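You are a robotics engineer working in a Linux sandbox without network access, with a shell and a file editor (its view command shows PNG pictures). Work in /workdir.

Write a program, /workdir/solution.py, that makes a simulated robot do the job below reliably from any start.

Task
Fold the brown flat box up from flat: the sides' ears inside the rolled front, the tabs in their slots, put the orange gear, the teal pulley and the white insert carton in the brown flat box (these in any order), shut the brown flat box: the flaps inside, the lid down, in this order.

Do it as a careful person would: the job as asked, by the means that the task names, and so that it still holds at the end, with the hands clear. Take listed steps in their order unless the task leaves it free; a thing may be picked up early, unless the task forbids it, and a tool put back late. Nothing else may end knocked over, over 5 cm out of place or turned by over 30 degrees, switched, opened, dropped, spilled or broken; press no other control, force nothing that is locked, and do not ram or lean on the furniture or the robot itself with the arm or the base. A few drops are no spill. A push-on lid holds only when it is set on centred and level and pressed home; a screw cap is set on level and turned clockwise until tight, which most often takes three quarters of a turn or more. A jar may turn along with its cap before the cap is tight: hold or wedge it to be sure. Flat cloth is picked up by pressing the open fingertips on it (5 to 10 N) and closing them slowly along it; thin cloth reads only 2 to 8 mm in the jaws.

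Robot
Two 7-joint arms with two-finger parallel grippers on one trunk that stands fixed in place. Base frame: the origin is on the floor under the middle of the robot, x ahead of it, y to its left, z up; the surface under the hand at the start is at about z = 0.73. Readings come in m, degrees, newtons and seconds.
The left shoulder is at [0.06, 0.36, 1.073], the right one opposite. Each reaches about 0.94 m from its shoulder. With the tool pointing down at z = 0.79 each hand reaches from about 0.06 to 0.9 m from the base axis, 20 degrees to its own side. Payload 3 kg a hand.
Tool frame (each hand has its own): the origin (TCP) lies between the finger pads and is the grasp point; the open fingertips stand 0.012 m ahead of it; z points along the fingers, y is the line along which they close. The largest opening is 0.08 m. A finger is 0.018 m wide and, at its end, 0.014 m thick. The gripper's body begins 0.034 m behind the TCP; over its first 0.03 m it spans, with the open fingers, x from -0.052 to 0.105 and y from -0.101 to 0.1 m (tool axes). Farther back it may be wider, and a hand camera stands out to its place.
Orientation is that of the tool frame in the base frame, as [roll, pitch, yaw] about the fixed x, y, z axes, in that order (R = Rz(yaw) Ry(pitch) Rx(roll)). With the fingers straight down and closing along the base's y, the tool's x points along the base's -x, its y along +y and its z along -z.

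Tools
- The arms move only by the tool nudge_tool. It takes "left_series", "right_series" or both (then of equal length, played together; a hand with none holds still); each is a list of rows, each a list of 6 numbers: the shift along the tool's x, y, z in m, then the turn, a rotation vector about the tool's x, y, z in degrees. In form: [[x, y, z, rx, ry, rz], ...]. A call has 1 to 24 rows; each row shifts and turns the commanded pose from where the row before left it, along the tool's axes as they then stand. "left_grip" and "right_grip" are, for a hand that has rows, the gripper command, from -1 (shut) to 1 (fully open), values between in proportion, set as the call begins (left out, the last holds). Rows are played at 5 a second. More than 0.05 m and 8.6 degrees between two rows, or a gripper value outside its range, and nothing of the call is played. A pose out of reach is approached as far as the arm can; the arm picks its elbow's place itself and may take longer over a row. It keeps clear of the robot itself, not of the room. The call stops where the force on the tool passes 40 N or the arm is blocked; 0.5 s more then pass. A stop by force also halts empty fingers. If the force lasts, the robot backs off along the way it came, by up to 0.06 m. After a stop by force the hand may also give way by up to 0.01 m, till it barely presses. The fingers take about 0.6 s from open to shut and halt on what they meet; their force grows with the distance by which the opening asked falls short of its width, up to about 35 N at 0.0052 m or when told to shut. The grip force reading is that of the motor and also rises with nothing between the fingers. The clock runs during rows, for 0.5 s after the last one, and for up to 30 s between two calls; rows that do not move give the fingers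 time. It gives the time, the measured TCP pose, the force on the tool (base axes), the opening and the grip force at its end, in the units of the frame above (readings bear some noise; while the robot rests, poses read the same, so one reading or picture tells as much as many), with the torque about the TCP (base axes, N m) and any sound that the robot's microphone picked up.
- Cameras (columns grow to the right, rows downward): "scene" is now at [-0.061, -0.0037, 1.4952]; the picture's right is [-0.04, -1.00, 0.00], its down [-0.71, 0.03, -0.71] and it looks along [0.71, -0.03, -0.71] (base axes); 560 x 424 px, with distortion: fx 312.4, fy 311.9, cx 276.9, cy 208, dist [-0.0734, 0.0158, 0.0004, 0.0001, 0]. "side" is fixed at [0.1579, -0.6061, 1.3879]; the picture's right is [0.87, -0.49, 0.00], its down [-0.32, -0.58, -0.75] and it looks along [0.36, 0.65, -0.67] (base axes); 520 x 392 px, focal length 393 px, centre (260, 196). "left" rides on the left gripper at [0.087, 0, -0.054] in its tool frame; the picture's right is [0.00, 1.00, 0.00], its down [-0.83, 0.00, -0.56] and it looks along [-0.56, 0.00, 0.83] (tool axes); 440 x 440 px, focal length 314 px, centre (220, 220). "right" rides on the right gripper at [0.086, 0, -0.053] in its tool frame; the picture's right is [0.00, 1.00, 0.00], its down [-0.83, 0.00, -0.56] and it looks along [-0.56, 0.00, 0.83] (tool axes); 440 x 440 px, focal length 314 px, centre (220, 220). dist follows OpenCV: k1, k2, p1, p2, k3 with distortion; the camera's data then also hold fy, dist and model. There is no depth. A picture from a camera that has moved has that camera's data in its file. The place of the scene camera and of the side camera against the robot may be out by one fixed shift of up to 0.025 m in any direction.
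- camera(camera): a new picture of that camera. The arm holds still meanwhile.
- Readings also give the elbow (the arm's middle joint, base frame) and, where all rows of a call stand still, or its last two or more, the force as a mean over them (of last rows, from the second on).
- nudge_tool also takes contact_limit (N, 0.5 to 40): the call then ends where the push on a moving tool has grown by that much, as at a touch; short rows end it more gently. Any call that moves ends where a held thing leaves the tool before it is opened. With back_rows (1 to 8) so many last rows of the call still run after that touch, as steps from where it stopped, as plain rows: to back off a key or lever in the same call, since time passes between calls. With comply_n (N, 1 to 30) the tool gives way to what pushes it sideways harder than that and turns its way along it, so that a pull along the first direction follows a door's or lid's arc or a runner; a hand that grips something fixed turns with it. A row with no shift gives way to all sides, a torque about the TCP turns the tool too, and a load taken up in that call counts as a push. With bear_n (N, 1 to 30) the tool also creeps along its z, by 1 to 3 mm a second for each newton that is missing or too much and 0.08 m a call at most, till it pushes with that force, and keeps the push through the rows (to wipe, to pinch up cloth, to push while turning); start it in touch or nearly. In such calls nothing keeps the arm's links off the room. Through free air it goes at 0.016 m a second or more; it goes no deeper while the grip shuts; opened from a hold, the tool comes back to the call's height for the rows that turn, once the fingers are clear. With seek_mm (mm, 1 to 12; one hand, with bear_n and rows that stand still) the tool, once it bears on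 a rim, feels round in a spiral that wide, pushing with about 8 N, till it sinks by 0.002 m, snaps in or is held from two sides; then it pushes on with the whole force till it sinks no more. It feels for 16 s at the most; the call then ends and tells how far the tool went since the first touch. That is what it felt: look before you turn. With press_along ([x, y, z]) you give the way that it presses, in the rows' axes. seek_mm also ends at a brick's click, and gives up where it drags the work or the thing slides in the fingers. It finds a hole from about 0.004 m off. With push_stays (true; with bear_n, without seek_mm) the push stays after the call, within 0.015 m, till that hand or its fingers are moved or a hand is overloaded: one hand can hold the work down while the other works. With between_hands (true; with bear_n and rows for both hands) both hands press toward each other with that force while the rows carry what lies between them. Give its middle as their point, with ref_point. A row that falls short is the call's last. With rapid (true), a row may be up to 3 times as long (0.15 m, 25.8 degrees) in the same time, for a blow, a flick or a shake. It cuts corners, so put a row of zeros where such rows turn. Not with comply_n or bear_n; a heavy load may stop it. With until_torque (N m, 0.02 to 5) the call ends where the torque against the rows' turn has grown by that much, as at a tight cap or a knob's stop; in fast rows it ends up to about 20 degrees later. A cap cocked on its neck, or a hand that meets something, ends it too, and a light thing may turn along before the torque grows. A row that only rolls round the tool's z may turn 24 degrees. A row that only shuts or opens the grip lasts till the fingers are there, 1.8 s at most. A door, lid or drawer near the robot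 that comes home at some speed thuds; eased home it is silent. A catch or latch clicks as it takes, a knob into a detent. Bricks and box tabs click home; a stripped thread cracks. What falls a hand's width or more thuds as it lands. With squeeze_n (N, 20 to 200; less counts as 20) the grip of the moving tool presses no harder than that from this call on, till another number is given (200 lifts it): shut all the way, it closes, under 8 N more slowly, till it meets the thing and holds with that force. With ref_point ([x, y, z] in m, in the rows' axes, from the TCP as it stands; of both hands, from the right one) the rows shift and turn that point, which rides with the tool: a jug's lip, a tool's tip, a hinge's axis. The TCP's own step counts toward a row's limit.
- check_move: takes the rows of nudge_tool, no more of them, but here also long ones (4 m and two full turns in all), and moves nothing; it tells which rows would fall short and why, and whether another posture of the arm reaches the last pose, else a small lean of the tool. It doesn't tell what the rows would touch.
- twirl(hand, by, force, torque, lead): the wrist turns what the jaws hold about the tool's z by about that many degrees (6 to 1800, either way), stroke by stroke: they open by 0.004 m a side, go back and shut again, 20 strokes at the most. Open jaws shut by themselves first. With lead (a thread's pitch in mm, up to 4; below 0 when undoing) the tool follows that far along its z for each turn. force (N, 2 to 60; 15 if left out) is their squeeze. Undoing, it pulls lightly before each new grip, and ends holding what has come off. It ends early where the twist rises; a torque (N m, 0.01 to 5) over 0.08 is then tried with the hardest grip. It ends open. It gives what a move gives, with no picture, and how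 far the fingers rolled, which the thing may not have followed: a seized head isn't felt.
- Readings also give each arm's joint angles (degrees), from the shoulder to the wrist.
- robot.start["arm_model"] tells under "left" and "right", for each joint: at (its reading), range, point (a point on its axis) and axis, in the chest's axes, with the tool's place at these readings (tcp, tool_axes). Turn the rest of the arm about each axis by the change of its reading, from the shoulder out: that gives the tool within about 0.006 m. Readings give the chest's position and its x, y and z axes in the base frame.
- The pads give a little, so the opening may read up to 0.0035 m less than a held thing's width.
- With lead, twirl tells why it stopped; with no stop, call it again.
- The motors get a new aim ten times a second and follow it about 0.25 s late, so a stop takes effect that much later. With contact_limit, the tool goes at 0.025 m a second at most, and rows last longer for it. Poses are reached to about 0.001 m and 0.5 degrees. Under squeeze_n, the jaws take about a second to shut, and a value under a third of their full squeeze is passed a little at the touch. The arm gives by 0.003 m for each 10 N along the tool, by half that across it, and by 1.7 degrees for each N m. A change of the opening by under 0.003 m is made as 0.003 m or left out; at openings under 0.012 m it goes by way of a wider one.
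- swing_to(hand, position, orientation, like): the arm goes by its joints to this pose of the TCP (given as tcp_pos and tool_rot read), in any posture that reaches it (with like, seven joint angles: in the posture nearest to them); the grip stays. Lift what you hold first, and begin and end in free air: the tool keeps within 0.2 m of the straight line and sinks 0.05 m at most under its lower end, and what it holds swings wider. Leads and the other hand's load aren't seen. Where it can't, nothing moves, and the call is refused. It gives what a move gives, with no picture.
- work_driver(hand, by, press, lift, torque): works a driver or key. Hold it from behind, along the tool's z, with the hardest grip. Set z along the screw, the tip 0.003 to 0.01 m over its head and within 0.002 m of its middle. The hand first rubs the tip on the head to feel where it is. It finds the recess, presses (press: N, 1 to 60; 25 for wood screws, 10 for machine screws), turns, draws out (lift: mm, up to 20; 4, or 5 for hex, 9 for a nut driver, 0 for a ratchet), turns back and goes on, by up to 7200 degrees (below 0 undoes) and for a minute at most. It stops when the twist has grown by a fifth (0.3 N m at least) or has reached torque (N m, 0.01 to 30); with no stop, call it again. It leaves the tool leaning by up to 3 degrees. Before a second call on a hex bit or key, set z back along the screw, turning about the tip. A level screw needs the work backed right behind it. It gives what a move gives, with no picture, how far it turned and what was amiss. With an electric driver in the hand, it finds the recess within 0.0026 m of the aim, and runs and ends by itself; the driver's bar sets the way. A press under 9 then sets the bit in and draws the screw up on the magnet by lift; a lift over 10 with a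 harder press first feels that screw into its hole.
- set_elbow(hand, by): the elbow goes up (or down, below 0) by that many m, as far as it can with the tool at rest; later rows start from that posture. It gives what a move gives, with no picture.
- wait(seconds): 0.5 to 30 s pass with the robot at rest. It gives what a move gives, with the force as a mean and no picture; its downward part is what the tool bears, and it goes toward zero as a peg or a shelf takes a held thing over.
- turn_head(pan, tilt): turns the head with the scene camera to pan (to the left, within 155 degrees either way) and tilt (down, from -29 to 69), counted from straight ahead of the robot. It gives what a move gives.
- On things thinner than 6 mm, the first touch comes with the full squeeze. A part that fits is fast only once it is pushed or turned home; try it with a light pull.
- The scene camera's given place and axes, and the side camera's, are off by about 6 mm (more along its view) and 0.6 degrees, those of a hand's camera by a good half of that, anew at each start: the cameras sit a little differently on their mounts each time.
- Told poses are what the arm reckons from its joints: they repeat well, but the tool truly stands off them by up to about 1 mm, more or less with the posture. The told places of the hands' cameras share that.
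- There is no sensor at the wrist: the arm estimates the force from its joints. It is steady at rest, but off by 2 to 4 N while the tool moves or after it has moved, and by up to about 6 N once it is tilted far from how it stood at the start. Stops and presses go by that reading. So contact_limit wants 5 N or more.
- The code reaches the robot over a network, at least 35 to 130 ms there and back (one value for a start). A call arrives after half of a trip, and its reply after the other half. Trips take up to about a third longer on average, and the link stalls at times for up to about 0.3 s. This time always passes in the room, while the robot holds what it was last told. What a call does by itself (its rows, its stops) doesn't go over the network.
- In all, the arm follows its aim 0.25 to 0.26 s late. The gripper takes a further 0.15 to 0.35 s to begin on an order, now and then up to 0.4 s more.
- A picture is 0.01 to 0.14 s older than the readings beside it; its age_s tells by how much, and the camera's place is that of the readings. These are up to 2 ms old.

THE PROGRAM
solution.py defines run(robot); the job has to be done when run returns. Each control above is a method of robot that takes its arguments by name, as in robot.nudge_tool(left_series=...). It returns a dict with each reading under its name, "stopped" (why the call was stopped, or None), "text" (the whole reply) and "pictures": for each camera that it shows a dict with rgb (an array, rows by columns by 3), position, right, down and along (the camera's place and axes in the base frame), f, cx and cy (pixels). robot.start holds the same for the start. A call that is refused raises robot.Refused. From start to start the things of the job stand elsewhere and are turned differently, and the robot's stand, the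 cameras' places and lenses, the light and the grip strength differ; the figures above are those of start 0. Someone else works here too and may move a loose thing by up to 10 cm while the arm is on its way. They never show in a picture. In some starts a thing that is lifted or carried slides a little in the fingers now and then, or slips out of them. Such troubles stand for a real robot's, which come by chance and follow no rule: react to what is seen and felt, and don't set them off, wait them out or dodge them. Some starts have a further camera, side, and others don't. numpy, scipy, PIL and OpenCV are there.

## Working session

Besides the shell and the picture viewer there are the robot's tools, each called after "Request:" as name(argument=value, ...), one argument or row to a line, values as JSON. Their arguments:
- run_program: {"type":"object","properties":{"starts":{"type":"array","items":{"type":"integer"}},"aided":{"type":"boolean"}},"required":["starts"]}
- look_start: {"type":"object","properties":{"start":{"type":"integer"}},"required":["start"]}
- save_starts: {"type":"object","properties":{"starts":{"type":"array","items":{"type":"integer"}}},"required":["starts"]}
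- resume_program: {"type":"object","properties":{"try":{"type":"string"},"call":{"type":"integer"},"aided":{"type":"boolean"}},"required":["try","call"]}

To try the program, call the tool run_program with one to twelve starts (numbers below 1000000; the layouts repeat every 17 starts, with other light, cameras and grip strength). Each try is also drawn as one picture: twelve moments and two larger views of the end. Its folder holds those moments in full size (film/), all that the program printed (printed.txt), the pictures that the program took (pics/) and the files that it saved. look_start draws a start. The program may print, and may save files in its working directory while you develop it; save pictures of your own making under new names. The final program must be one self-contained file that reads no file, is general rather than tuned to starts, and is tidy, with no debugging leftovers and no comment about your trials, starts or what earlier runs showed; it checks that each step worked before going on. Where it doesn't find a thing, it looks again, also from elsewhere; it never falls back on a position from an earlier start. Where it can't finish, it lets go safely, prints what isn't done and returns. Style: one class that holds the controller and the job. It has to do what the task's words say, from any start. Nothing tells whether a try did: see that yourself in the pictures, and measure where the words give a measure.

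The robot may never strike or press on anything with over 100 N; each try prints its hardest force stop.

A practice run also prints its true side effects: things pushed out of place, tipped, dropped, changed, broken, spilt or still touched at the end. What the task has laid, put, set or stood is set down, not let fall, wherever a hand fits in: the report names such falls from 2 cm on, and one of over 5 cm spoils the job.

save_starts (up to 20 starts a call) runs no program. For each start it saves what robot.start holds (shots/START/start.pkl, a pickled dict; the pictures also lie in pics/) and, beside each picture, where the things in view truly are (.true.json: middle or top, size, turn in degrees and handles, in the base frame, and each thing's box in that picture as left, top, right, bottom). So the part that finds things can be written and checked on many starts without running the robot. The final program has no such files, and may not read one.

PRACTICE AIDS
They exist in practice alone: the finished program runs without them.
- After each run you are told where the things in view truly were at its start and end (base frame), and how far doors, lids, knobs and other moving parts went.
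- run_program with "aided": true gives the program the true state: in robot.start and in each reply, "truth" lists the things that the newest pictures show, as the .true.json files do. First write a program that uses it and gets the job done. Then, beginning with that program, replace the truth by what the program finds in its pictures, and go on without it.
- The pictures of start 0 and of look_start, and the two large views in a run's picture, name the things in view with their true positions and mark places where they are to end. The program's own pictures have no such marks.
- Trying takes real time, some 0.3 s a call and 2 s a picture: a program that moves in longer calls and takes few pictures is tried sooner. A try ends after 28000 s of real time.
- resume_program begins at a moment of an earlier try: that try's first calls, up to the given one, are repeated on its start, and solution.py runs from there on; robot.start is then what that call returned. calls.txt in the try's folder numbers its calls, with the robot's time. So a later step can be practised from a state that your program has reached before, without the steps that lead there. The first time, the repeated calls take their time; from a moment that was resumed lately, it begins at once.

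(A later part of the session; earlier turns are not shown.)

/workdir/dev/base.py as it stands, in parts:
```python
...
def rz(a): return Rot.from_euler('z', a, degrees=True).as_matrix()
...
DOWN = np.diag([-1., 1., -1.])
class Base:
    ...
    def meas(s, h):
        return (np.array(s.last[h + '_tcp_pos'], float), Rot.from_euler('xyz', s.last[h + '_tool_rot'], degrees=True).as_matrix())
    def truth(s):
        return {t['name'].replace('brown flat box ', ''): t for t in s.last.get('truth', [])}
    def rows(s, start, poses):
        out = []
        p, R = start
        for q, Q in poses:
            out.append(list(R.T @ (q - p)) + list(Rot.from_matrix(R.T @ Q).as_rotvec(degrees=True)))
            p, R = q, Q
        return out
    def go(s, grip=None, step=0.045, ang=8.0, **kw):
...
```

Request:
run_program(
  starts=[1],
  aided=true,
)

```text
start 1: the program ran to its end; ended at 113 s after 95 calls; force stops 4, the hardest at 40 N; side effects: none; picture: runs/003_start1/film.png
truly, at the start (base frame, m): brown flat box middle [0.62, -0.158, 0.731], turned -145.0 degrees; orange gear middle [0.499, 0.086, 0.741], turned 84.0 degrees; brown flat box inside top [0.621, -0.159, 0.733], turned -145.0 degrees; teal pulley middle [0.592, 0.116, 0.74], turned 136.0 degrees; white insert carton middle [0.673, 0.108, 0.74], turned -111.0 degrees; brown flat box right side middle [0.528, -0.222, 0.731], turned to 0.0 degrees (shut 90.0, open 0.0); brown flat box right front ear middle [0.464, -0.129, 0.731], turned to -0.0 degrees (shut 90.0, open 0.0); brown flat box right back ear middle [0.592, -0.313, 0.731], turned to 0.0 degrees (shut 90.0, open 0.0); brown flat box front wall middle [0.556, -0.065, 0.731], turned to -0.0 degrees (shut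 90.0, open 0.0); brown flat box wall top middle [0.539, -0.042, 0.731], turned to -0.0 degrees (shut 90.0, open 0.0); brown flat box inner wall middle [0.523, -0.018, 0.731], turned to -0.0 degrees (shut 90.0, open 0.0); brown flat box back wall middle [0.684, -0.25, 0.731], turned to -0.0 degrees (shut 90.0, open 0.0); brown flat box left front ear middle [0.648, -0.001, 0.731], turned to -0.0 degrees (shut 90.0, open 0.0); brown flat box left side middle [0.712, -0.093, 0.731], turned to 0.0 degrees (shut 90.0, open 0.0); brown flat box right lid wing middle [0.664, -0.398, 0.731], turned to 0.0 degrees (shut 90.0, open 0.0); brown flat box left back ear middle [0.776, -0.185, 0.731], turned to 0.0 degrees (shut 90.0, open 0.0)
truly, at the end (base frame, m): brown flat box middle [0.62, -0.158, 0.731], turned -145.0 degrees; orange gear middle [0.499, 0.086, 0.741], turned 84.0 degrees; brown flat box inside top [0.621, -0.159, 0.733], turned -145.0 degrees; teal pulley middle [0.592, 0.116, 0.74], turned 136.0 degrees; white insert carton middle [0.673, 0.108, 0.74], turned -111.0 degrees; brown flat box right back ear middle [0.592, -0.313, 0.731], turned to 0.0 degrees (shut 90.0, open 0.0); brown flat box right lid wing middle [0.664, -0.398, 0.731], turned to 0.0 degrees (shut 90.0, open 0.0); brown flat box right side middle [0.528, -0.222, 0.731], turned to 0.0 degrees (shut 90.0, open 0.0); brown flat box back wall middle [0.684, -0.25, 0.731], turned to -0.0 degrees (shut 90.0, open 0.0); brown flat box lid middle [0.746, -0.337, 0.731], turned to 0.0 degrees (shut 90.0, open 0.0); brown flat box right front ear middle [0.464, -0.129, 0.731], turned to -0.0 degrees (shut 90.0, open 0.0); brown flat box lid flap middle [0.804, -0.422, 0.731], turned to 0.0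 degrees (shut 90.0, open 0.0); brown flat box front wall middle [0.556, -0.065, 0.731], turned to -0.0 degrees (shut 90.0, open 0.0); brown flat box left back ear middle [0.776, -0.185, 0.731], turned to 0.0 degrees (shut 90.0, open 0.0); brown flat box left lid wing middle [0.831, -0.282, 0.731], turned to 0.0 degrees (shut 90.0, open 0.0); brown flat box wall top middle [0.539, -0.042, 0.731], turned to -0.0 degrees (shut 90.0, open 0.0)
truly, parts that move: brown flat box right side turns from 90 (shut) to 0 (open) degrees: 0 at the start, 0 to 0 on the way, 0 at the end; brown flat box right front ear turns from 90 (shut) to 0 (open) degrees: -0 at the start, -0 to -0 on the way, -0 at the end; brown flat box right back ear turns from 90 (shut) to 0 (open) degrees: 0 at the start, 0 to 0 on the way, 0 at the end; brown flat box front wall turns from 90 (shut) to 0 (open) degrees: -0 at the start, -0 to -0 on the way, -0 at the end; brown flat box wall top turns from 90 (shut) to 0 (open) degrees: -0 at the start, -0 to -0 on the way, -0 at the end; brown flat box inner wall turns from 90 (shut) to 0 (open) degrees: -0 at the start, -0 to -0 on the way, -0 at the end; brown flat box back wall turns from 90 (shut) to 0 (open) degrees: -0 at the start, -0 to -0 on the way, -0 at the end; brown flat box left front ear turns from 90 (shut) to 0 (open) degrees: -0 at the start, -0 to -0 on the way, -0 at the end
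  0.9659] support 15.80 F [ 0.5 -0.8  1.7] T [-0.03, 0.24, -0.06] 0.0
STOP stopped in row 3 (right hand): the force on the tool changed by as much as was asked; the commanded pose now lies on the row's line, as far along as the tool got
lean along y 20 d [-0.0035 -0.3404  0.9403] support 16.70 F [ 1.1 -1.5  2.6] T [-0.04, 0.21, -0.03] 0.0
STOP stopped in row 11 (right hand): the force on the tool changed by as much as was asked; the commanded pose now lies on the row's line, as far along as the tool got
lean along y 25 d [ 0.0017 -0.4226  0.9063] support 17.30 F [ 1.6 -0.8  2.8] T [-0.15, 0.21, 0.04] 0.0
STOP stopped in row 11 (right hand): the force on the tool changed by as much as was asked; the commanded pose now lies on the row's line, as far along as the tool got
lean along y 30 d [ 0.     -0.4985  0.8669] support 17.90 F [-0.2  0.2  0.6] T [0.13, 0.15, 0.11] 0.0
STOP stopped in row 8 (right hand): the force on the tool passed its limit at 40 N (the readings are from after the stop); the commanded pose is now the measured one
lean along y 40 d [ 0.     -0.6414  0.7672] support 33.40 F [1.1 0.4 2.7] T [-0.09, 0.12, 0.15] 0.0
STOP stopped in row 4 (right hand): the force on the tool passed its limit at 40 N (the readings are from after the stop); the commanded pose is now the measured one
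lean to camera 10 d [ 0.1736 -0.0034  0.9848] support 13.70 F [-0.5 -0.1  0.2] T [0.0, 0.16, -0.08] 0.0
STOP stopped in row 12 (right hand): the force on the tool changed by as much as was asked; the commanded pose now lies on the row's line, as far along as the tool got
lean to camera 25 d [ 0.4242 -0.0032  0.9056] support 15.00 F [ 0.3 -3.5 -2.3] T [0.2, -0.01, -0.08] 0.0
STOP stopped in row 12 (right hand): the force on the tool passed its limit at 40 N (the readings are from after the stop); the commanded pose is now the measured one
lean to camera 30 d [0.4985 0.0045 0.8669] support 15.30 F [-1.6 -0.2  1.5] T [0.03, -0.03, 0.06] 0.0
STOP stopped in row 12 (right hand): the force on the tool changed by as much as was asked; the commanded pose now lies on the row's line, as far along as the tool got
lean to camera 35 d [0.5707 0.0014 0.8211] support 15.20 F [ 1.3 -2.9  0.7] T [0.1, -0.03, 0.02] 0.0
STOP stopped in row 10 (right hand): the force on the tool changed by as much as was asked; the commanded pose now lies on the row's line, as far along as the tool got
lean to camera 40 d [0.6414 0.     0.7672] support 23.70 F [-2.6  1.7 -4.5] T [0.19, -0.09, -0.05] 0.0
```

```bash
cd /workdir; grep -v STOP runs/003*/printed.txt; grep STOP runs/003*/printed.txt | sort | uniq -c | head -5
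```

```text
[ 0.62  -0.158  0.731]
flat d [0.0035 0.     1.    ] support 12.50 F [ 1.8 -1.5 -1.2] T [0.17, 0.13, 0.01] 0.0099
time: 6.7
left_tcp_pos: [0.5003, 0.3995, 0.9996]
left_tool_rot: [180.0, 0.0, 179.8]
left_wrist_force: [-0.5, 1.0, -1.8]
left_ft_torque: [-0.25, -0.28, 0.03]
left_grip_width: 0.0
left_grip_force: 20.4
left_joint angles: [0.0, -12.6, -5.1, 144.1, -1.5, 48.5, -4.1]
left_elbow: [0.0711, 0.367, 1.3991]
r
push [0.5293, -0.3596, 0.7425] [-0.2, -1.1, 1.9] 7.5
push [0.5293, -0.3596, 0.7425] [-1.0, -1.1, 4.3] 8.2
push [0.5293, -0.3596, 0.7425] [-1.7, -1.2, 6.9] 9.0
push [0.5293, -0.3596, 0.7425] [-2.7, -1.2, 9.9] 9.8
wait [0.5293, -0.3596, 0.7425] [-2.7, -1.1, 9.7]
zero [0.5293, -0.3596, 0.7425] [-2.6, -1.1, 9.6]
left moves [0.5293, -0.3596, 0.7425] [-3.0, -1.2, 10.2]
up [0.5297, -0.3601, 0.7587] [-1.5, 0.5, -1.1]
lean along -x(tool) 5 d [-0.0854  0.0052  0.9963] support 13.40 F [-4.1  0.8 -1.5] T [-0.17, 0.14, 0.03] 0.0
lean along -x(tool) 10 d [-0.1702  0.0017  0.9854] support 13.90 F [-0.4 -1.2 -0.6] T [0.04, 0.07, -0.08] 0.0
lean along -x(tool) 20 d [-0.3486 -0.0033  0.9373] support 15.00 F [1.5 0.1 1.2] T [0.06, -0.01, 0.07] 0.0
lean along -x(tool) 30 d [-0.4985 -0.0045  0.8669] support 15.30 F [-0.2  1.3  1.4] T [-0.11, -0.05, -0.02] 0.0
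lean along -x(tool) 45 d [-0.7059  0.0012  0.7083] support 15.10 F [ 0.3  0.3 -0.7] T [-0.13, 0.03, 0.06] 0.0
lean along -x(tool) 55 d [-0.8181  0.001   0.575 ] support 17.10 F [-0.7  2.3  5. ] T [-0.44, -0.15, -0.05] 0.0
lean along -x(tool) 62 d [-0.8813  0.0025  0.4725] support 24.90 F [-0.8 -0.1  1.9] T [-0.25, -0.04, 0.07] 0.0
lean along -x(tool) 70 d [-0.9415 -0.0041  0.3371] support 34.10 F [-1.8 -1.   0.4] T [0.0, -0.16, 0.16] 0.0
lean along y 5 d [-0.007  -0.0872  0.9962] support 13.80 F [-0.6  0.4  1. ] T [0.07, -0.06, 0.02] 0.0
lean along y 10 d [ 0.0035 -0.1771  0.9842] support 15.00 F [-1.3  0.6  1.3] T [0.03, -0.1, -0.02] 0.0
lean along y 15 d [ 0.0035 -0.2588  0.9659] support 15.80 F [ 0.5 -0.8  1.7] T [-0.03, 0.24, -0.06] 0.0
lean along y 20 d [-0.0035 -0.3404  0.9403] support 16.70 F [ 1.1 -1.5  2.6] T [-0.04, 0.21, -0.03] 0.0
lean along y 25 d [ 0.0017 -0.4226  0.9063] support 17.30 F [ 1.6 -0.8  2.8] T [-0.15, 0.21, 0.04] 0.0
lean along y 30 d [ 0.     -0.4985  0.8669] support 17.90 F [-0.2  0.2  0.6] T [0.13, 0.15, 0.11] 0.0
lean along y 40 d [ 0.     -0.6414  0.7672] support 33.40 F [1.1 0.4 2.7] T [-0.09, 0.12, 0.15] 0.0
lean to camera 10 d [ 0.1736 -0.0034  0.9848] support 13.70 F [-0.5 -0.1  0.2] T [0.0, 0.16, -0.08] 0.0
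lean to camera 25 d [ 0.4242 -0.0032  0.9056] support 15.00 F [ 0.3 -3.5 -2.3] T [0.2, -0.01, -0.08] 0.0
lean to camera 30 d [0.4985 0.0045 0.8669] support 15.30 F [-1.6 -0.2  1.5] T [0.03, -0.03, 0.06] 0.0
lean to camera 35 d [0.5707 0.0014 0.8211] support 15.20 F [ 1.3 -2.9  0.7] T [0.1, -0.03, 0.02] 0.0
lean to camera 40 d [0.6414 0.     0.7672] support 23.70 F [-2.6  1.7 -4.5] T [0.19, -0.09, -0.05] 0.0
      1 STOP stopped in row 10 (right hand): the force on the tool changed by as much as was asked; the commanded pose now lies on the row's line, as far along as the tool got
      2 STOP stopped in row 11 (right hand): the force on the tool changed by as much as was asked; the commanded pose now lies on the row's line, as far along as the tool got
      2 STOP stopped in row 12 (right hand): the force on the tool changed by as much as was asked; the commanded pose now lies on the row's line, as far along as the tool got
      1 STOP stopped in row 12 (right hand): the force on the tool passed its limit at 40 N (the readings are from after the stop); the commanded pose is now the measured one
      1 STOP stopped in row 2 (right hand): the force on the tool changed by as much as was asked; the commanded pose now lies on the row's line, as far along as the tool got
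```

```bash
cd /workdir
cat >> dev/base.py <<'EOF'

def ori(yaw, lu=0, lv=0):
    """tool pointing down, turned by yaw, top leaning towards +u by lu and +v by lv"""
    return Rot.from_rotvec([-lv, lu, 0], degrees=True).as_matrix() @ rz(yaw) @ DOWN

class Dev(Base):
    def __init__(s, robot):
        super().__init__(robot)
        np.set_printoptions(precision=1, suppress=True, linewidth=200)
        s.T = {}
        s.frame()
    def frame(s):
        T = s.truth(); s.T.update(T)
        c = np.array(T['brown flat box']['centre']); c[2] = 0.73
        yaw = T['brown flat box']['yaw'] - 180
        s.c, s.Rb = c, rz(yaw)
    def P(s, p, R, tip=(0, 0, 12.4)):
        """pose from a box-frame point (mm) for a tool point (mm)"""
        Q = s.Rb @ R
        return (s.c + s.Rb @ np.array(p, float) / 1000 - Q @ np.array(tip, float) / 1000, Q)
    def at(s, h, tip=(0, 0, 12.4)):
        p, Q = s.meas(h)
        return s.Rb.T @ (p + Q @ np.array(tip, float) / 1000 - s.c) * 1000
    def F(s, h): return s.Rb.T @ np.array(s.last[h + '_wrist_force'])
    def path(s, grip=None, **kw):
        paths = {h: kw.pop(h) for h in ('left', 'right') if h in kw}
        n = len(next(iter(paths.values())))
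        for i in range(0, n, 24):
            a = dict(kw)
            for h in paths:
                a[h + '_series'] = s.rows(s.cmd[h], paths[h][i:i + 24])
                if grip and h in grip: a[h + '_grip'] = grip[h]
            s.last = s.r.nudge_tool(**a)
            for h in paths: s.cmd[h] = paths[h][i:i + 24][-1]
            if s.last['stopped']:
                print('STOP', s.last['stopped'])
                for h in paths: s.cmd[h] = s.meas(h)
                break
        return s.last
    def ang(s, cam=None):
        if cam:
            T = {t['name'].replace('brown flat box ', ''): t for t in s.r.camera(camera=cam)['truth']}
        else: T = s.truth()
        out = ' '.join('%s=%.0f' % (''.join(w[0] for w in n.split()) if n not in ('lid',) else n, t['now']) for n, t in sorted(T.items()) if 'now' in t and abs(t['now']) > 0.6)
        if 'brown flat box' in T:
            t = T['brown flat box']; out += ' | box %s %s tilt %s' % (s.Rb.T @ (np.array(t['centre']) - s.c) * 1000, t['yaw'], t['tilt'])
        return out
EOF
cat > dev/exp3.py <<'EOF'
def run(robot):
    b = Dev(robot)
    RL=ori(-180+0,10,15); RR=ori(0)
    tip=(-8.8,0,12.4)
    b.go(left=b.P((62,55,200),ori(-90)),right=b.P((-145,-25,120),RR,tip),grip={'left':-1,'right':-1})
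    b.go(left=b.P((62,55,40),RL))
    b.go(left=b.P((62,55,-5),RL),contact_limit=5,step=0.005)
    print(b.at('left'),b.F('left'),b.last['left_joint angles'])
    b.go(left=(b.cmd['left'][0]-[0,0,0.006],b.cmd['left'][1]))
    print(b.at('left'),b.F('left'))
    b.go(right=b.P((-143,-25,8),RR,tip))
    b.go(right=b.P((-143,-25,-5),RR,tip),contact_limit=5,step=0.005)
    z0=b.at('right',tip)[2]; print('z0',z0)
    for u in [-143,-139,-138,-137,-136]:
        b.go(right=b.P((u,-25,z0+0.6),RR,tip)); print(u,b.at('right',tip),b.F('right'),b.ang())
    for a in [3,6,10,15,20,30,40]:
        r=49.5
        b.go(right=b.P((-86.5-r*np.cos(np.radians(a)),-25,z0+0.6+r*np.sin(np.radians(a))),RR,tip)); print(a,b.at('right',tip),b.F('right'),b.ang())
    def push(a,r=42):
        A=np.radians(a)
        lean=-min(max(a-60,0),25)
        return b.P((-86.5-r*np.cos(A)-1.5*np.sin(A),-25,1.5+r*np.sin(A)-1.5*np.cos(A)),ori(0,lean),tip)
    cur=40
    for top in [60,90,110,130,150,170]:
        b.path(right=[push(a) for a in np.arange(cur,top+1,5)])
        print('held',top,b.at('right',tip),b.F('right'),b.ang('scene'))
        cur=max(top-70,15)
        b.path(right=[push(a) for a in np.arange(top,cur-1,-5)])
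        print('  free',b.F('right'),b.ang())
        b.last=robot.wait(seconds=5); print('  later',b.F('right'),b.ang())
    b.last=robot.wait(seconds=30); print('  later',b.F('right'),b.ang('side'))
EOF
cat dev/base.py dev/exp3.py > solution.py
```

```text
(no output)
```

Request:
run_program(
  starts=[11],
  aided=true,
)

```text
start 11: the program ran to its end; ended at 129 s after 44 calls; force stops 0; side effects: parts box is still touched; picture: runs/004_start11/film.png
truly, at the start (base frame, m): brown flat box middle [0.605, -0.07, 0.731], turned -174.0 degrees; orange gear middle [0.524, 0.178, 0.741], turned 11.0 degrees; brown flat box inside top [0.605, -0.072, 0.733], turned -174.0 degrees; teal pulley middle [0.607, 0.193, 0.74], turned 3.0 degrees; white insert carton middle [0.776, 0.18, 0.74], turned -62.0 degrees; brown flat box back wall middle [0.617, -0.182, 0.731], turned to -0.0 degrees (shut 90.0, open 0.0); brown flat box right back ear middle [0.506, -0.194, 0.731], turned to 0.0 degrees (shut 90.0, open 0.0); brown flat box right side middle [0.493, -0.083, 0.731], turned to 0.0 degrees (shut 90.0, open 0.0); brown flat box lid middle [0.629, -0.288, 0.731], turned to 0.0 degrees (shut 90.0, open 0.0); brown flat box right lid wing middle [0.528, -0.303, 0.731], turned to 0.0 degrees (shut 90.0, open 0.0); brown flat box left back ear middle [0.729, -0.169, 0.731], turned to 0.0 degrees (shut 90.0, open 0.0); brown flat box left side middle [0.716, -0.058, 0.731], turned to 0.0 degrees (shut 90.0, open 0.0); brown flat box left lid wing middle [0.731, -0.28, 0.731], turned to 0.0 degrees (shut 90.0, open 0.0); brown flat box front wall middle [0.593, 0.041, 0.731], turned to -0.0 degrees (shut 90.0, open 0.0); brown flat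 box inner wall middle [0.586, 0.098, 0.731], turned to -0.0 degrees (shut 90.0, open 0.0); brown flat box right front ear middle [0.481, 0.029, 0.731], turned to -0.0 degrees (shut 90.0, open 0.0)
truly, at the end (base frame, m): brown flat box middle [0.606, -0.071, 0.731], turned -173.0 degrees; orange gear middle [0.524, 0.178, 0.741], turned 11.0 degrees; brown flat box inside top [0.607, -0.073, 0.733], turned -173.0 degrees; teal pulley middle [0.607, 0.193, 0.74], turned 3.0 degrees; white insert carton middle [0.776, 0.18, 0.74], turned -62.0 degrees; brown flat box right side middle [0.495, -0.084, 0.732], turned to 0.9 degrees (shut 90.0, open 0.0); brown flat box left front ear middle [0.705, 0.054, 0.732], turned to 0.1 degrees (shut 90.0, open 0.0); brown flat box left side middle [0.718, -0.058, 0.732], turned to 0.8 degrees (shut 90.0, open 0.0); brown flat box front wall middle [0.593, 0.041, 0.732], turned to 0.1 degrees (shut 90.0, open 0.0); brown flat box right back ear middle [0.508, -0.195, 0.732], turned to -0.0 degrees (shut 90.0, open 0.0); brown flat box wall top middle [0.59, 0.069, 0.732], turned to -0.0 degrees (shut 90.0, open 0.0); brown flat box inner wall middle [0.587, 0.098, 0.732], turned to -0.0 degrees (shut 90.0, open 0.0); brown flat box back wall middle [0.62, -0.182, 0.731], turned to -0.0 degrees (shut 90.0, open 0.0); brown flat box right front ear middle [0.482, 0.028, 0.732], turned to -0.0 degrees (shut 90.0, open 0.0); brown flat box left back ear middle [0.731, -0.169, 0.732], turned to -0.0 degrees (shut 90.0, open 0.0); brown flat box right lid wing middle [0.531, -0.304, 0.732], turned to 0.0 degrees (shut 90.0, open 0.0)
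truly, parts that move: brown flat box back wall turns from 90 (shut) to 0 (open) degrees: -0 at the start, -0 to -0 on the way, -0 at the end; brown flat box right back ear turns from 90 (shut) to 0 (open) degrees: 0 at the start, 0 to 0 on the way, -0 at the end; brown flat box right side turns from 90 (shut) to 0 (open) degrees: 0 at the start, 0 to 0.9 on the way, 0.9 at the end; brown flat box lid turns from 90 (shut) to 0 (open) degrees: 0 at the start, 0 to 0 on the way, 0 at the end; brown flat box right lid wing turns from 90 (shut) to 0 (open) degrees: 0 at the start, 0 to 0 on the way, 0 at the end; brown flat box left back ear turns from 90 (shut) to 0 (open) degrees: 0 at the start, 0 to 0 on the way, -0 at the end; brown flat box left side turns from 90 (shut) to 0 (open) degrees: 0 at the start, 0 to 0.8 on the way, 0.8 at the end; brown flat box left lid wing turns from 90 (shut) to 0 (open) degrees: 0 at the start, 0 to 0 on the way, 0 at the end
3 [-142.   -24.9   -0.1] [-0.6  0.1  1.1]  | box [0. 0. 1.] -174.0 tilt 0
-139 [-138.6  -24.4    0.1] [-2.1  0.3 -0.7]  | box [0. 0. 1.] -174.0 tilt 0
-138 [-137.7  -24.5    0.3] [-1.5  0.8 -0.4]  | box [0. 0. 2.] -174.0 tilt 0
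-137 [-137.3  -24.7    0.2] [-3.   0.6 -0.3]  | box [0. 0. 2.] -174.0 tilt 0
-136 [-136.4  -25.2    0.1] [-4.8 -0.3  0.7]  | box [ 1.  -0.1  2. ] -174.0 tilt 0
3 [-135.9  -24.8    2.7] [-2.9  0.  -1.6] rs=1 | box [ 2.  -0.2  2. ] -174.0 tilt 0
6 [-134.7  -23.9    5.9] [-0.6  0.5 -1.3] ls=1 rs=1 | box [ 2.  -0.2  1. ] -173.0 tilt 0
10 [-134.8  -24.6    9.5] [-0.5  0.6 -1.1] ls=1 rs=1 | box [ 2.  -0.2  1. ] -173.0 tilt 0
15 [-133.8  -24.7   13.1] [-1.7 -0.4 -1.3] ls=1 rs=1 | box [ 2.  -0.2  1. ] -173.0 tilt 0
20 [-132.9  -24.5   17.1] [-0.7 -0.1 -1.6] ls=1 rs=1 | box [ 2.  -0.2  1. ] -173.0 tilt 0
30 [-129.6  -25.1   25.4] [-1.3  1.  -1.1] ls=1 rs=1 | box [ 2.  -0.2  1. ] -173.0 tilt 0
40 [-124.6  -24.4   32.2] [-0.7 -0.4 -1.4] ls=1 rs=1 | box [ 2.  -0.2  1. ] -173.0 tilt 0
held 60 [-108.4  -24.2   37.1] [-2.3 -0.1 -0.2] ls=1 rs=1 | box [ 2.  -0.2  1. ] -173.0 tilt 0
  free [-1.   0.3  1.4] ls=1 rs=1 | box [ 2.  -0.2  1. ] -173.0 tilt 0
  later [-1.1  0.3  1.4] ls=1 rs=1 | box [ 2.  -0.2  1. ] -173.0 tilt 0
held 90 [-88.  -24.2  43.2] [-2.   0.6  0.1] ls=1 rs=1 | box [ 1.  -0.1  1. ] -173.0 tilt 0
  free [-1.1 -0.4  1.1] ls=1 rs=1 | box [ 0.9 -1.1  1. ] -173.0 tilt 0
  later [-1.3  0.   0.7] ls=1 rs=1 | box [ 0.9 -1.1  1. ] -173.0 tilt 0
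held 110 [-73.5 -24.4  41.6] [-3.7 -0.4  0.4] ls=1 rs=1 | box [ 0.9 -1.1  1. ] -173.0 tilt 0
  free [-0.6  0.6  1.7] ls=1 rs=1 | box [ 0.9 -1.1  1. ] -173.0 tilt 0
  later [-0.6  0.6  1.6] ls=1 rs=1 | box [ 0.9 -1.1  1. ] -173.0 tilt 0
held 130 [-59.9 -24.5  35. ] [-2.2  0.2  0.4] ls=1 rs=1 | box [ 0.9 -1.1  1. ] -173.0 tilt 0
  free [-0.2 -0.8 -0.3] ls=1 rs=1 | box [ 0.9 -1.1  1. ] -173.0 tilt 0
  later [-0.2 -0.8 -0.2] ls=1 rs=1 | box [ 0.9 -1.1  1. ] -173.0 tilt 0
held 150 [-50.1 -24.7  24.5] [-2.3  0.6  1.5] ls=1 rs=1 | box [ 0.9 -1.1  1. ] -173.0 tilt 0
  free [-2.   1.   0.4] ls=1 rs=1 | box [ 0.9 -1.1  1. ] -173.0 tilt 0
  later [-2.   1.1  0.4] ls=1 rs=1 | box [ 0.9 -1.1  1. ] -173.0 tilt 0
held 170 [-44.6 -25.   10.5] [-1.2  1.6  2.4] ls=1 rs=1 | box [ 0.9 -1.1  1. ] -173.0 tilt 0
  free [-0.5  0.5  0.4] ls=1 rs=1 | box [ 0.9 -1.1  1. ] -173.0 tilt 0
  later [-0.4  0.3  0.2] ls=1 rs=1 | box [ 0.9 -1.1  1. ] -173.0 tilt 0
  later [-0.5  0.4  0.3] ls=1 rs=1 | box [ 0.9 -1.1  1. ] -173.0 tilt 0
```

```bash
cd /workdir; cut -c1-200 runs/004*/printed.txt
```

```text
STOP stopped in row 9 (left hand): the force on the tool changed by as much as was asked; the commanded pose now lies on the row's line, as far along as the tool got
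[61.7 54.4  7.6] [ 0.9 -0.9  2.5] [-1.3, 62.9, 36.5, 84.8, -21.1, 42.7, -139.6]
[62.  54.3  5.7] [-2.1  0.8 11.4]
STOP stopped in row 3 (right hand): the force on the tool changed by as much as was asked; the commanded pose now lies on the row's line, as far along as the tool got
z0 -0.19999999999997795
-143 [-142.   -24.9   -0.1] [-0.6  0.1  1.1]  | box [0. 0. 1.] -174.0 tilt 0
-139 [-138.6  -24.4    0.1] [-2.1  0.3 -0.7]  | box [0. 0. 1.] -174.0 tilt 0
-138 [-137.7  -24.5    0.3] [-1.5  0.8 -0.4]  | box [0. 0. 2.] -174.0 tilt 0
-137 [-137.3  -24.7    0.2] [-3.   0.6 -0.3]  | box [0. 0. 2.] -174.0 tilt 0
-136 [-136.4  -25.2    0.1] [-4.8 -0.3  0.7]  | box [ 1.  -0.1  2. ] -174.0 tilt 0
3 [-135.9  -24.8    2.7] [-2.9  0.  -1.6] rs=1 | box [ 2.  -0.2  2. ] -174.0 tilt 0
6 [-134.7  -23.9    5.9] [-0.6  0.5 -1.3] ls=1 rs=1 | box [ 2.  -0.2  1. ] -173.0 tilt 0
10 [-134.8  -24.6    9.5] [-0.5  0.6 -1.1] ls=1 rs=1 | box [ 2.  -0.2  1. ] -173.0 tilt 0
15 [-133.8  -24.7   13.1] [-1.7 -0.4 -1.3] ls=1 rs=1 | box [ 2.  -0.2  1. ] -173.0 tilt 0
20 [-132.9  -24.5   17.1] [-0.7 -0.1 -1.6] ls=1 rs=1 | box [ 2.  -0.2  1. ] -173.0 tilt 0
30 [-129.6  -25.1   25.4] [-1.3  1.  -1.1] ls=1 rs=1 | box [ 2.  -0.2  1. ] -173.0 tilt 0
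40 [-124.6  -24.4   32.2] [-0.7 -0.4 -1.4] ls=1 rs=1 | box [ 2.  -0.2  1. ] -173.0 tilt 0
held 60 [-108.4  -24.2   37.1] [-2.3 -0.1 -0.2] ls=1 rs=1 | box [ 2.  -0.2  1. ] -173.0 tilt 0
  free [-1.   0.3  1.4] ls=1 rs=1 | box [ 2.  -0.2  1. ] -173.0 tilt 0
  later [-1.1  0.3  1.4] ls=1 rs=1 | box [ 2.  -0.2  1. ] -173.0 tilt 0
held 90 [-88.  -24.2  43.2] [-2.   0.6  0.1] ls=1 rs=1 | box [ 1.  -0.1  1. ] -173.0 tilt 0
  free [-1.1 -0.4  1.1] ls=1 rs=1 | box [ 0.9 -1.1  1. ] -173.0 tilt 0
  later [-1.3  0.   0.7] ls=1 rs=1 | box [ 0.9 -1.1  1. ] -173.0 tilt 0
held 110 [-73.5 -24.4  41.6] [-3.7 -0.4  0.4] ls=1 rs=1 | box [ 0.9 -1.1  1. ] -173.0 tilt 0
  free [-0.6  0.6  1.7] ls=1 rs=1 | box [ 0.9 -1.1  1. ] -173.0 tilt 0
  later [-0.6  0.6  1.6] ls=1 rs=1 | box [ 0.9 -1.1  1. ] -173.0 tilt 0
held 130 [-59.9 -24.5  35. ] [-2.2  0.2  0.4] ls=1 rs=1 | box [ 0.9 -1.1  1. ] -173.0 tilt 0
  free [-0.2 -0.8 -0.3] ls=1 rs=1 | box [ 0.9 -1.1  1. ] -173.0 tilt 0
  later [-0.2 -0.8 -0.2] ls=1 rs=1 | box [ 0.9 -1.1  1. ] -173.0 tilt 0
held 150 [-50.1 -24.7  24.5] [-2.3  0.6  1.5] ls=1 rs=1 | box [ 0.9 -1.1  1. ] -173.0 tilt 0
  free [-2.   1.   0.4] ls=1 rs=1 | box [ 0.9 -1.1  1. ] -173.0 tilt 0
  later [-2.   1.1  0.4] ls=1 rs=1 | box [ 0.9 -1.1  1. ] -173.0 tilt 0
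held 170 [-44.6 -25.   10.5] [-1.2  1.6  2.4] ls=1 rs=1 | box [ 0.9 -1.1  1. ] -173.0 tilt 0
  free [-0.5  0.5  0.4] ls=1 rs=1 | box [ 0.9 -1.1  1. ] -173.0 tilt 0
  later [-0.4  0.3  0.2] ls=1 rs=1 | box [ 0.9 -1.1  1. ] -173.0 tilt 0
  later [-0.5  0.4  0.3] ls=1 rs=1 | box [ 0.9 -1.1  1. ] -173.0 tilt 0
```

```bash
cd /workdir; cat > dev/exp3.py <<'EOF'
def run(robot):
    b = Dev(robot)
    RL=ori(-90,0,20); RR=ori(90,-4,0)
    tip=(0,40,12.4); V=-55
    b.go(left=b.P((0,70,200),ori(-90)),right=b.P((-145,V,120),RR,tip),grip={'left':-1,'right':1})
    b.go(left=b.P((-10,70,30),RL))
    b.go(left=b.P((-10,70,-5),RL),contact_limit=5,step=0.005)
    print(b.at('left'),b.F('left'),b.last['left_joint angles'])
    b.go(left=(b.cmd['left'][0]-[0,0,0.010],b.cmd['left'][1]))
    print(b.at('left'),b.F('left'))
    b.go(right=b.P((-143,V,8),RR,tip))
    b.go(right=b.P((-143,V,-5),RR,tip),contact_limit=5,step=0.005)
    z0=b.at('right',tip)[2]; print('z0',z0)
    for u in [-143,-139,-138,-137,-136,-135,-134]:
        b.go(right=b.P((u,V,z0+0.3),RR,tip)); print(u,b.at('right',tip),b.F('right'),b.at('left'),b.ang())
    for a in [1,2,3,4,6,10,15,20,30,40]:
        r=47.5
        b.go(right=b.P((-86.5-r*np.cos(np.radians(a)),V,z0+0.3+r*np.sin(np.radians(a))),RR,tip)); print(a,b.at('right',tip),b.F('right'),b.ang())
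    robot.camera(camera='side')
    def push(a,r=42):
        A=np.radians(a)
        return b.P((-86.5-r*np.cos(A)-1.5*np.sin(A),V,1.5+r*np.sin(A)-1.5*np.cos(A)),RR,tip)
    cur=40
    for top in [50,70]:
        b.path(right=[push(a) for a in np.arange(cur,top+1,5)])
        print('held',top,b.at('right',tip),b.F('right'),b.ang('scene'))
        cur=max(top-70,15)
        b.path(right=[push(a) for a in np.arange(top,cur-1,-5)])
        print('  free',b.F('right'),b.ang())
        b.last=robot.wait(seconds=5); print('  later',b.F('right'),b.ang())
EOF
cat dev/base.py dev/exp3.py > solution.py; cat > dev/last.sh <<'EOF'
#!/bin/bash
d=$(ls -d /workdir/runs/* | tail -${1:-1}); for x in $d; do echo $x; cut -c1-220 $x/printed.txt | sed 's/the force on the tool changed by as much as was asked; the commanded pose now lies on the row.s line, as far along as the tool got/touch/; s/(the readings are from after the stop)//'; done
EOF
chmod +x dev/last.sh
```

```text
(no output)
```

Request:
run_program(
  starts=[11],
  aided=true,
)

```text
start 11: the program ran to its end; ended at 44 s after 32 calls; force stops 0; side effects: parts box is still touched; picture: runs/005_start11/film.png
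truly, at the start (base frame, m): brown flat box middle [0.605, -0.07, 0.731], turned -174.0 degrees; orange gear middle [0.524, 0.178, 0.741], turned 11.0 degrees; brown flat box inside top [0.605, -0.072, 0.733], turned -174.0 degrees; teal pulley middle [0.607, 0.193, 0.74], turned 3.0 degrees; white insert carton middle [0.776, 0.18, 0.74], turned -62.0 degrees; brown flat box back wall middle [0.617, -0.182, 0.731], turned to -0.0 degrees (shut 90.0, open 0.0); brown flat box right back ear middle [0.506, -0.194, 0.731], turned to 0.0 degrees (shut 90.0, open 0.0); brown flat box right side middle [0.493, -0.083, 0.731], turned to 0.0 degrees (shut 90.0, open 0.0); brown flat box lid middle [0.629, -0.288, 0.731], turned to 0.0 degrees (shut 90.0, open 0.0); brown flat box right lid wing middle [0.528, -0.303, 0.731], turned to 0.0 degrees (shut 90.0, open 0.0); brown flat box left back ear middle [0.729, -0.169, 0.731], turned to 0.0 degrees (shut 90.0, open 0.0); brown flat box left side middle [0.716, -0.058, 0.731], turned to 0.0 degrees (shut 90.0, open 0.0); brown flat box left lid wing middle [0.731, -0.28, 0.731], turned to 0.0 degrees (shut 90.0, open 0.0); brown flat box front wall middle [0.593, 0.041, 0.731], turned to -0.0 degrees (shut 90.0, open 0.0); brown flat box inner wall middle [0.586, 0.098, 0.731], turned to -0.0 degrees (shut 90.0, open 0.0); brown flat box right front ear middle [0.481, 0.029, 0.731], turned to -0.0 degrees (shut 90.0, open 0.0)
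truly, at the end (base frame, m): brown flat box middle [0.609, -0.07, 0.731], turned -173.0 degrees; orange gear middle [0.524, 0.178, 0.741], turned 11.0 degrees; brown flat box inside top [0.609, -0.072, 0.733], turned -173.0 degrees; teal pulley middle [0.607, 0.193, 0.74], turned 3.0 degrees; white insert carton middle [0.776, 0.18, 0.74], turned -62.0 degrees; brown flat box front wall middle [0.596, 0.042, 0.732], turned to 0.0 degrees (shut 90.0, open 0.0); brown flat box right side middle [0.498, -0.083, 0.732], turned to 0.0 degrees (shut 90.0, open 0.0); brown flat box right back ear middle [0.511, -0.194, 0.732], turned to 0.0 degrees (shut 90.0, open 0.0); brown flat box wall top middle [0.593, 0.07, 0.732], turned to -0.0 degrees (shut 90.0, open 0.0); brown flat box inner wall middle [0.589, 0.098, 0.732], turned to -0.0 degrees (shut 90.0, open 0.0); brown flat box right front ear middle [0.485, 0.029, 0.732], turned to 0.0 degrees (shut 90.0, open 0.0); brown flat box back wall middle [0.622, -0.181, 0.731], turned to -0.0 degrees (shut 90.0, open 0.0); brown flat box left front ear middle [0.707, 0.055, 0.732], turned to 0.0 degrees (shut 90.0, open 0.0); brown flat box left side middle [0.72, -0.057, 0.732], turned to 0.0 degrees (shut 90.0, open 0.0); brown flat box right lid wing middle [0.534, -0.303, 0.732], turned to 0.0 degrees (shut 90.0, open 0.0); brown flat box lid middle [0.634, -0.288, 0.731], turned to 0.0 degrees (shut 90.0, open 0.0)
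truly, parts that move: brown flat box back wall turns from 90 (shut) to 0 (open) degrees: -0 at the start, -0 to -0 on the way, -0 at the end; brown flat box right back ear turns from 90 (shut) to 0 (open) degrees: 0 at the start, 0 to 0 on the way, 0 at the end; brown flat box right side turns from 90 (shut) to 0 (open) degrees: 0 at the start, 0 to 0 on the way, 0 at the end; brown flat box lid turns from 90 (shut) to 0 (open) degrees: 0 at the start, 0 to 0 on the way, 0 at the end; brown flat box right lid wing turns from 90 (shut) to 0 (open) degrees: 0 at the start, 0 to 0 on the way, 0 at the end; brown flat box left back ear turns from 90 (shut) to 0 (open) degrees: 0 at the start, 0 to 0 on the way, 0 at the end; brown flat box left side turns from 90 (shut) to 0 (open) degrees: 0 at the start, 0 to 0 on the way, 0 at the end; brown flat box left lid wing turns from 90 (shut) to 0 (open) degrees: 0 at the start, 0 to 0 on the way, 0 at the end
STOP stopped in row 8 (left hand): the force on the tool changed by as much as was asked; the commanded pose now lies on the row's line, as far along as the tool got
[-8.9 69.7  5.9] [-1.   0.   0.7] [7.4, 47.2, 24.5, 112.4, -1.1, 13.0, -60.1]
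[-8.8 69.4  5.6] [-6.1  3.8 20.7]
STOP stopped in row 3 (right hand): the force on the tool changed by as much as was asked; the commanded pose now lies on the row's line, as far along as the tool got
z0 0.8037958947921807
-143 [-143.   -54.6    0.8] [-2.1  0.   0.3] [-8.7 69.6  5.9]  | box [0. 0. 1.] -174.0 tilt 0
-139 [-138.4  -54.8    0.9] [-2.3  0.8 -0.8] [-8.8 69.6  5.9]  | box [0. 0. 2.] -174.0 tilt 0
-138 [-137.5  -55.2    1. ] [-2.2  0.7 -0.7] [-8.8 69.6  5.9]  | box [0. 0. 2.] -174.0 tilt 0
-137 [-136.7  -55.3    1. ] [-2.6  0.6  0. ] [-8.7 69.6  5.9]  | box [ 1.  -0.1  2. ] -174.0 tilt 0
-136 [-135.9  -55.4    0.9] [-2.8  0.9 -0.2] [-8.7 69.6  5.9]  | box [ 2.  -0.2  1. ] -173.0 tilt 0
-135 [-134.9  -55.7    1.2] [-3.3  0.9 -0.4] [-8.8 69.6  5.9]  | box [ 3.  -0.3  2. ] -173.0 tilt 0
-134 [-133.6  -54.5    1. ] [-2.7  0.3 -0.1] [-8.8 69.6  5.9]  | box [ 4.  -0.4  2. ] -173.0 tilt 0
1 [-133.7  -54.5    0.9] [-2.3  0.4 -0.2]  | box [ 4.  -0.4  2. ] -173.0 tilt 0
2 [-133.6  -54.9    2.1] [-2.2 -0.4 -0.5]  | box [ 4.  -0.4  1. ] -173.0 tilt 0
3 [-133.7  -54.9    3.1] [-1.8 -0.1 -0.7]  | box [ 4.  -0.4  2. ] -173.0 tilt 0
4 [-133.6  -54.9    4.2] [-1.  -0.2 -0.6]  | box [ 4.  -0.4  2. ] -173.0 tilt 0
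6 [-133.7  -55.     5. ] [-0.5 -0.1 -0.3]  | box [ 4.  -0.4  2. ] -173.0 tilt 0
10 [-132.8  -55.2    8.3] [-0.8  0.6 -1. ]  | box [ 4.  -0.4  2. ] -173.0 tilt 0
15 [-131.8  -54.8   12.7] [-0.7 -0.2 -1.1]  | box [ 4.  -0.4  2. ] -173.0 tilt 0
20 [-130.9  -54.9   16.7] [-1.5  0.9 -1.4]  | box [ 4.  -0.4  2. ] -173.0 tilt 0
30 [-127.6  -55.3   23.9] [-1.6  0.3 -0.9]  | box [ 4.  -0.4  2. ] -173.0 tilt 0
40 [-122.3  -55.2   31.5] [-1.7  0.1 -1.5]  | box [ 4.  -0.4  2. ] -173.0 tilt 0
held 50 [-114.5  -55.    32.1] [-2.5  0.3 -2.8]  | box [ 4.  -0.4  2. ] -173.0 tilt 0
  free [-0.  -0.1  0.7]  | box [ 4.  -0.4  1. ] -173.0 tilt 0
  later [-0.  -0.1  0.7]  | box [ 4.  -0.4  2. ] -173.0 tilt 0
held 70 [-101.7  -54.8   40. ] [-1.4  0.2 -1.5]  | box [ 4.  -0.4  1. ] -173.0 tilt 0
  free [-1.7  0.4  0.6]  | box [ 4.  -0.4  1. ] -173.0 tilt 0
  later [-1.8  0.4  0.6]  | box [ 4.  -0.4  1. ] -173.0 tilt 0
```

```bash
cd /workdir; dev/last.sh | head -14
```

```text
/workdir/runs/005_start11
STOP stopped in row 8 (left hand): touch
[-8.9 69.7  5.9] [-1.   0.   0.7] [7.4, 47.2, 24.5, 112.4, -1.1, 13.0, -60.1]
[-8.8 69.4  5.6] [-6.1  3.8 20.7]
STOP stopped in row 3 (right hand): touch
z0 0.8037958947921807
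-143 [-143.   -54.6    0.8] [-2.1  0.   0.3] [-8.7 69.6  5.9]  | box [0. 0. 1.] -174.0 tilt 0
-139 [-138.4  -54.8    0.9] [-2.3  0.8 -0.8] [-8.8 69.6  5.9]  | box [0. 0. 2.] -174.0 tilt 0
-138 [-137.5  -55.2    1. ] [-2.2  0.7 -0.7] [-8.8 69.6  5.9]  | box [0. 0. 2.] -174.0 tilt 0
-137 [-136.7  -55.3    1. ] [-2.6  0.6  0. ] [-8.7 69.6  5.9]  | box [ 1.  -0.1  2. ] -174.0 tilt 0
-136 [-135.9  -55.4    0.9] [-2.8  0.9 -0.2] [-8.7 69.6  5.9]  | box [ 2.  -0.2  1. ] -173.0 tilt 0
-135 [-134.9  -55.7    1.2] [-3.3  0.9 -0.4] [-8.8 69.6  5.9]  | box [ 3.  -0.3  2. ] -173.0 tilt 0
-134 [-133.6  -54.5    1. ] [-2.7  0.3 -0.1] [-8.8 69.6  5.9]  | box [ 4.  -0.4  2. ] -173.0 tilt 0
1 [-133.7  -54.5    0.9] [-2.3  0.4 -0.2]  | box [ 4.  -0.4  2. ] -173.0 tilt 0
```

```bash
cd /workdir; cat > dev/exp3.py <<'EOF'
def run(robot):
    b = Dev(robot)
    RL=ori(-180,5,0); RR=ori(0,-3,0)
    tip=(-8.8,0,12.4); V=0
    b.go(left=b.P((40,90,200),ori(-90)),right=b.P((-145,V-50,120),RR,tip),grip={'left':1,'right':-1})
    b.go(left=b.P((0,0,15),RL))
    b.go(left=b.P((0,0,-5),RL),contact_limit=5,step=0.005)
    print(b.at('left'),b.F('left'),b.last['left_joint angles'])
    b.go(left=(b.cmd['left'][0]-[0,0,0.010],b.cmd['left'][1]))
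    print(b.at('left'),b.F('left'))
    b.go(right=b.P((-143,V,8),RR,tip))
    b.go(right=b.P((-143,V,-5),RR,tip),contact_limit=5,step=0.005)
    z0=b.at('right',tip)[2]; print('z0',z0)
    for u in [-143,-139,-138,-137,-136,-135]:
        b.go(right=b.P((u,V,z0+0.3),RR,tip)); print(u,b.at('right',tip),b.F('right'),b.at('left'),b.ang())
    for a in [1,2,3,4,6,10,15,20,30,40]:
        r=48.5
        b.go(right=b.P((-86.5-r*np.cos(np.radians(a)),V,z0+0.3+r*np.sin(np.radians(a))),RR,tip)); print(a,b.at('right',tip),b.F('right'),b.ang())
    robot.camera(camera='side')
    def push(a,r=42):
        A=np.radians(a)
        return b.P((-86.5-r*np.cos(A)-1.5*np.sin(A),V,1.5+r*np.sin(A)-1.5*np.cos(A)),ori(0,-min(max(a-40,3),25)),tip)
    cur=40
    for top in [50,70,90,105]:
        b.path(right=[push(a) for a in np.arange(cur,top+1,5)])
        print('held',top,b.at('right',tip),b.F('right'),b.ang('scene'))
        cur=max(top-70,15)
        b.path(right=[push(a) for a in np.arange(top,cur-1,-5)])
        print('  free',b.F('right'),b.ang())
        b.last=robot.wait(seconds=5); print('  later',b.F('right'),b.ang())
EOF
cat dev/base.py dev/exp3.py > solution.py
```

```text
(no output)
```

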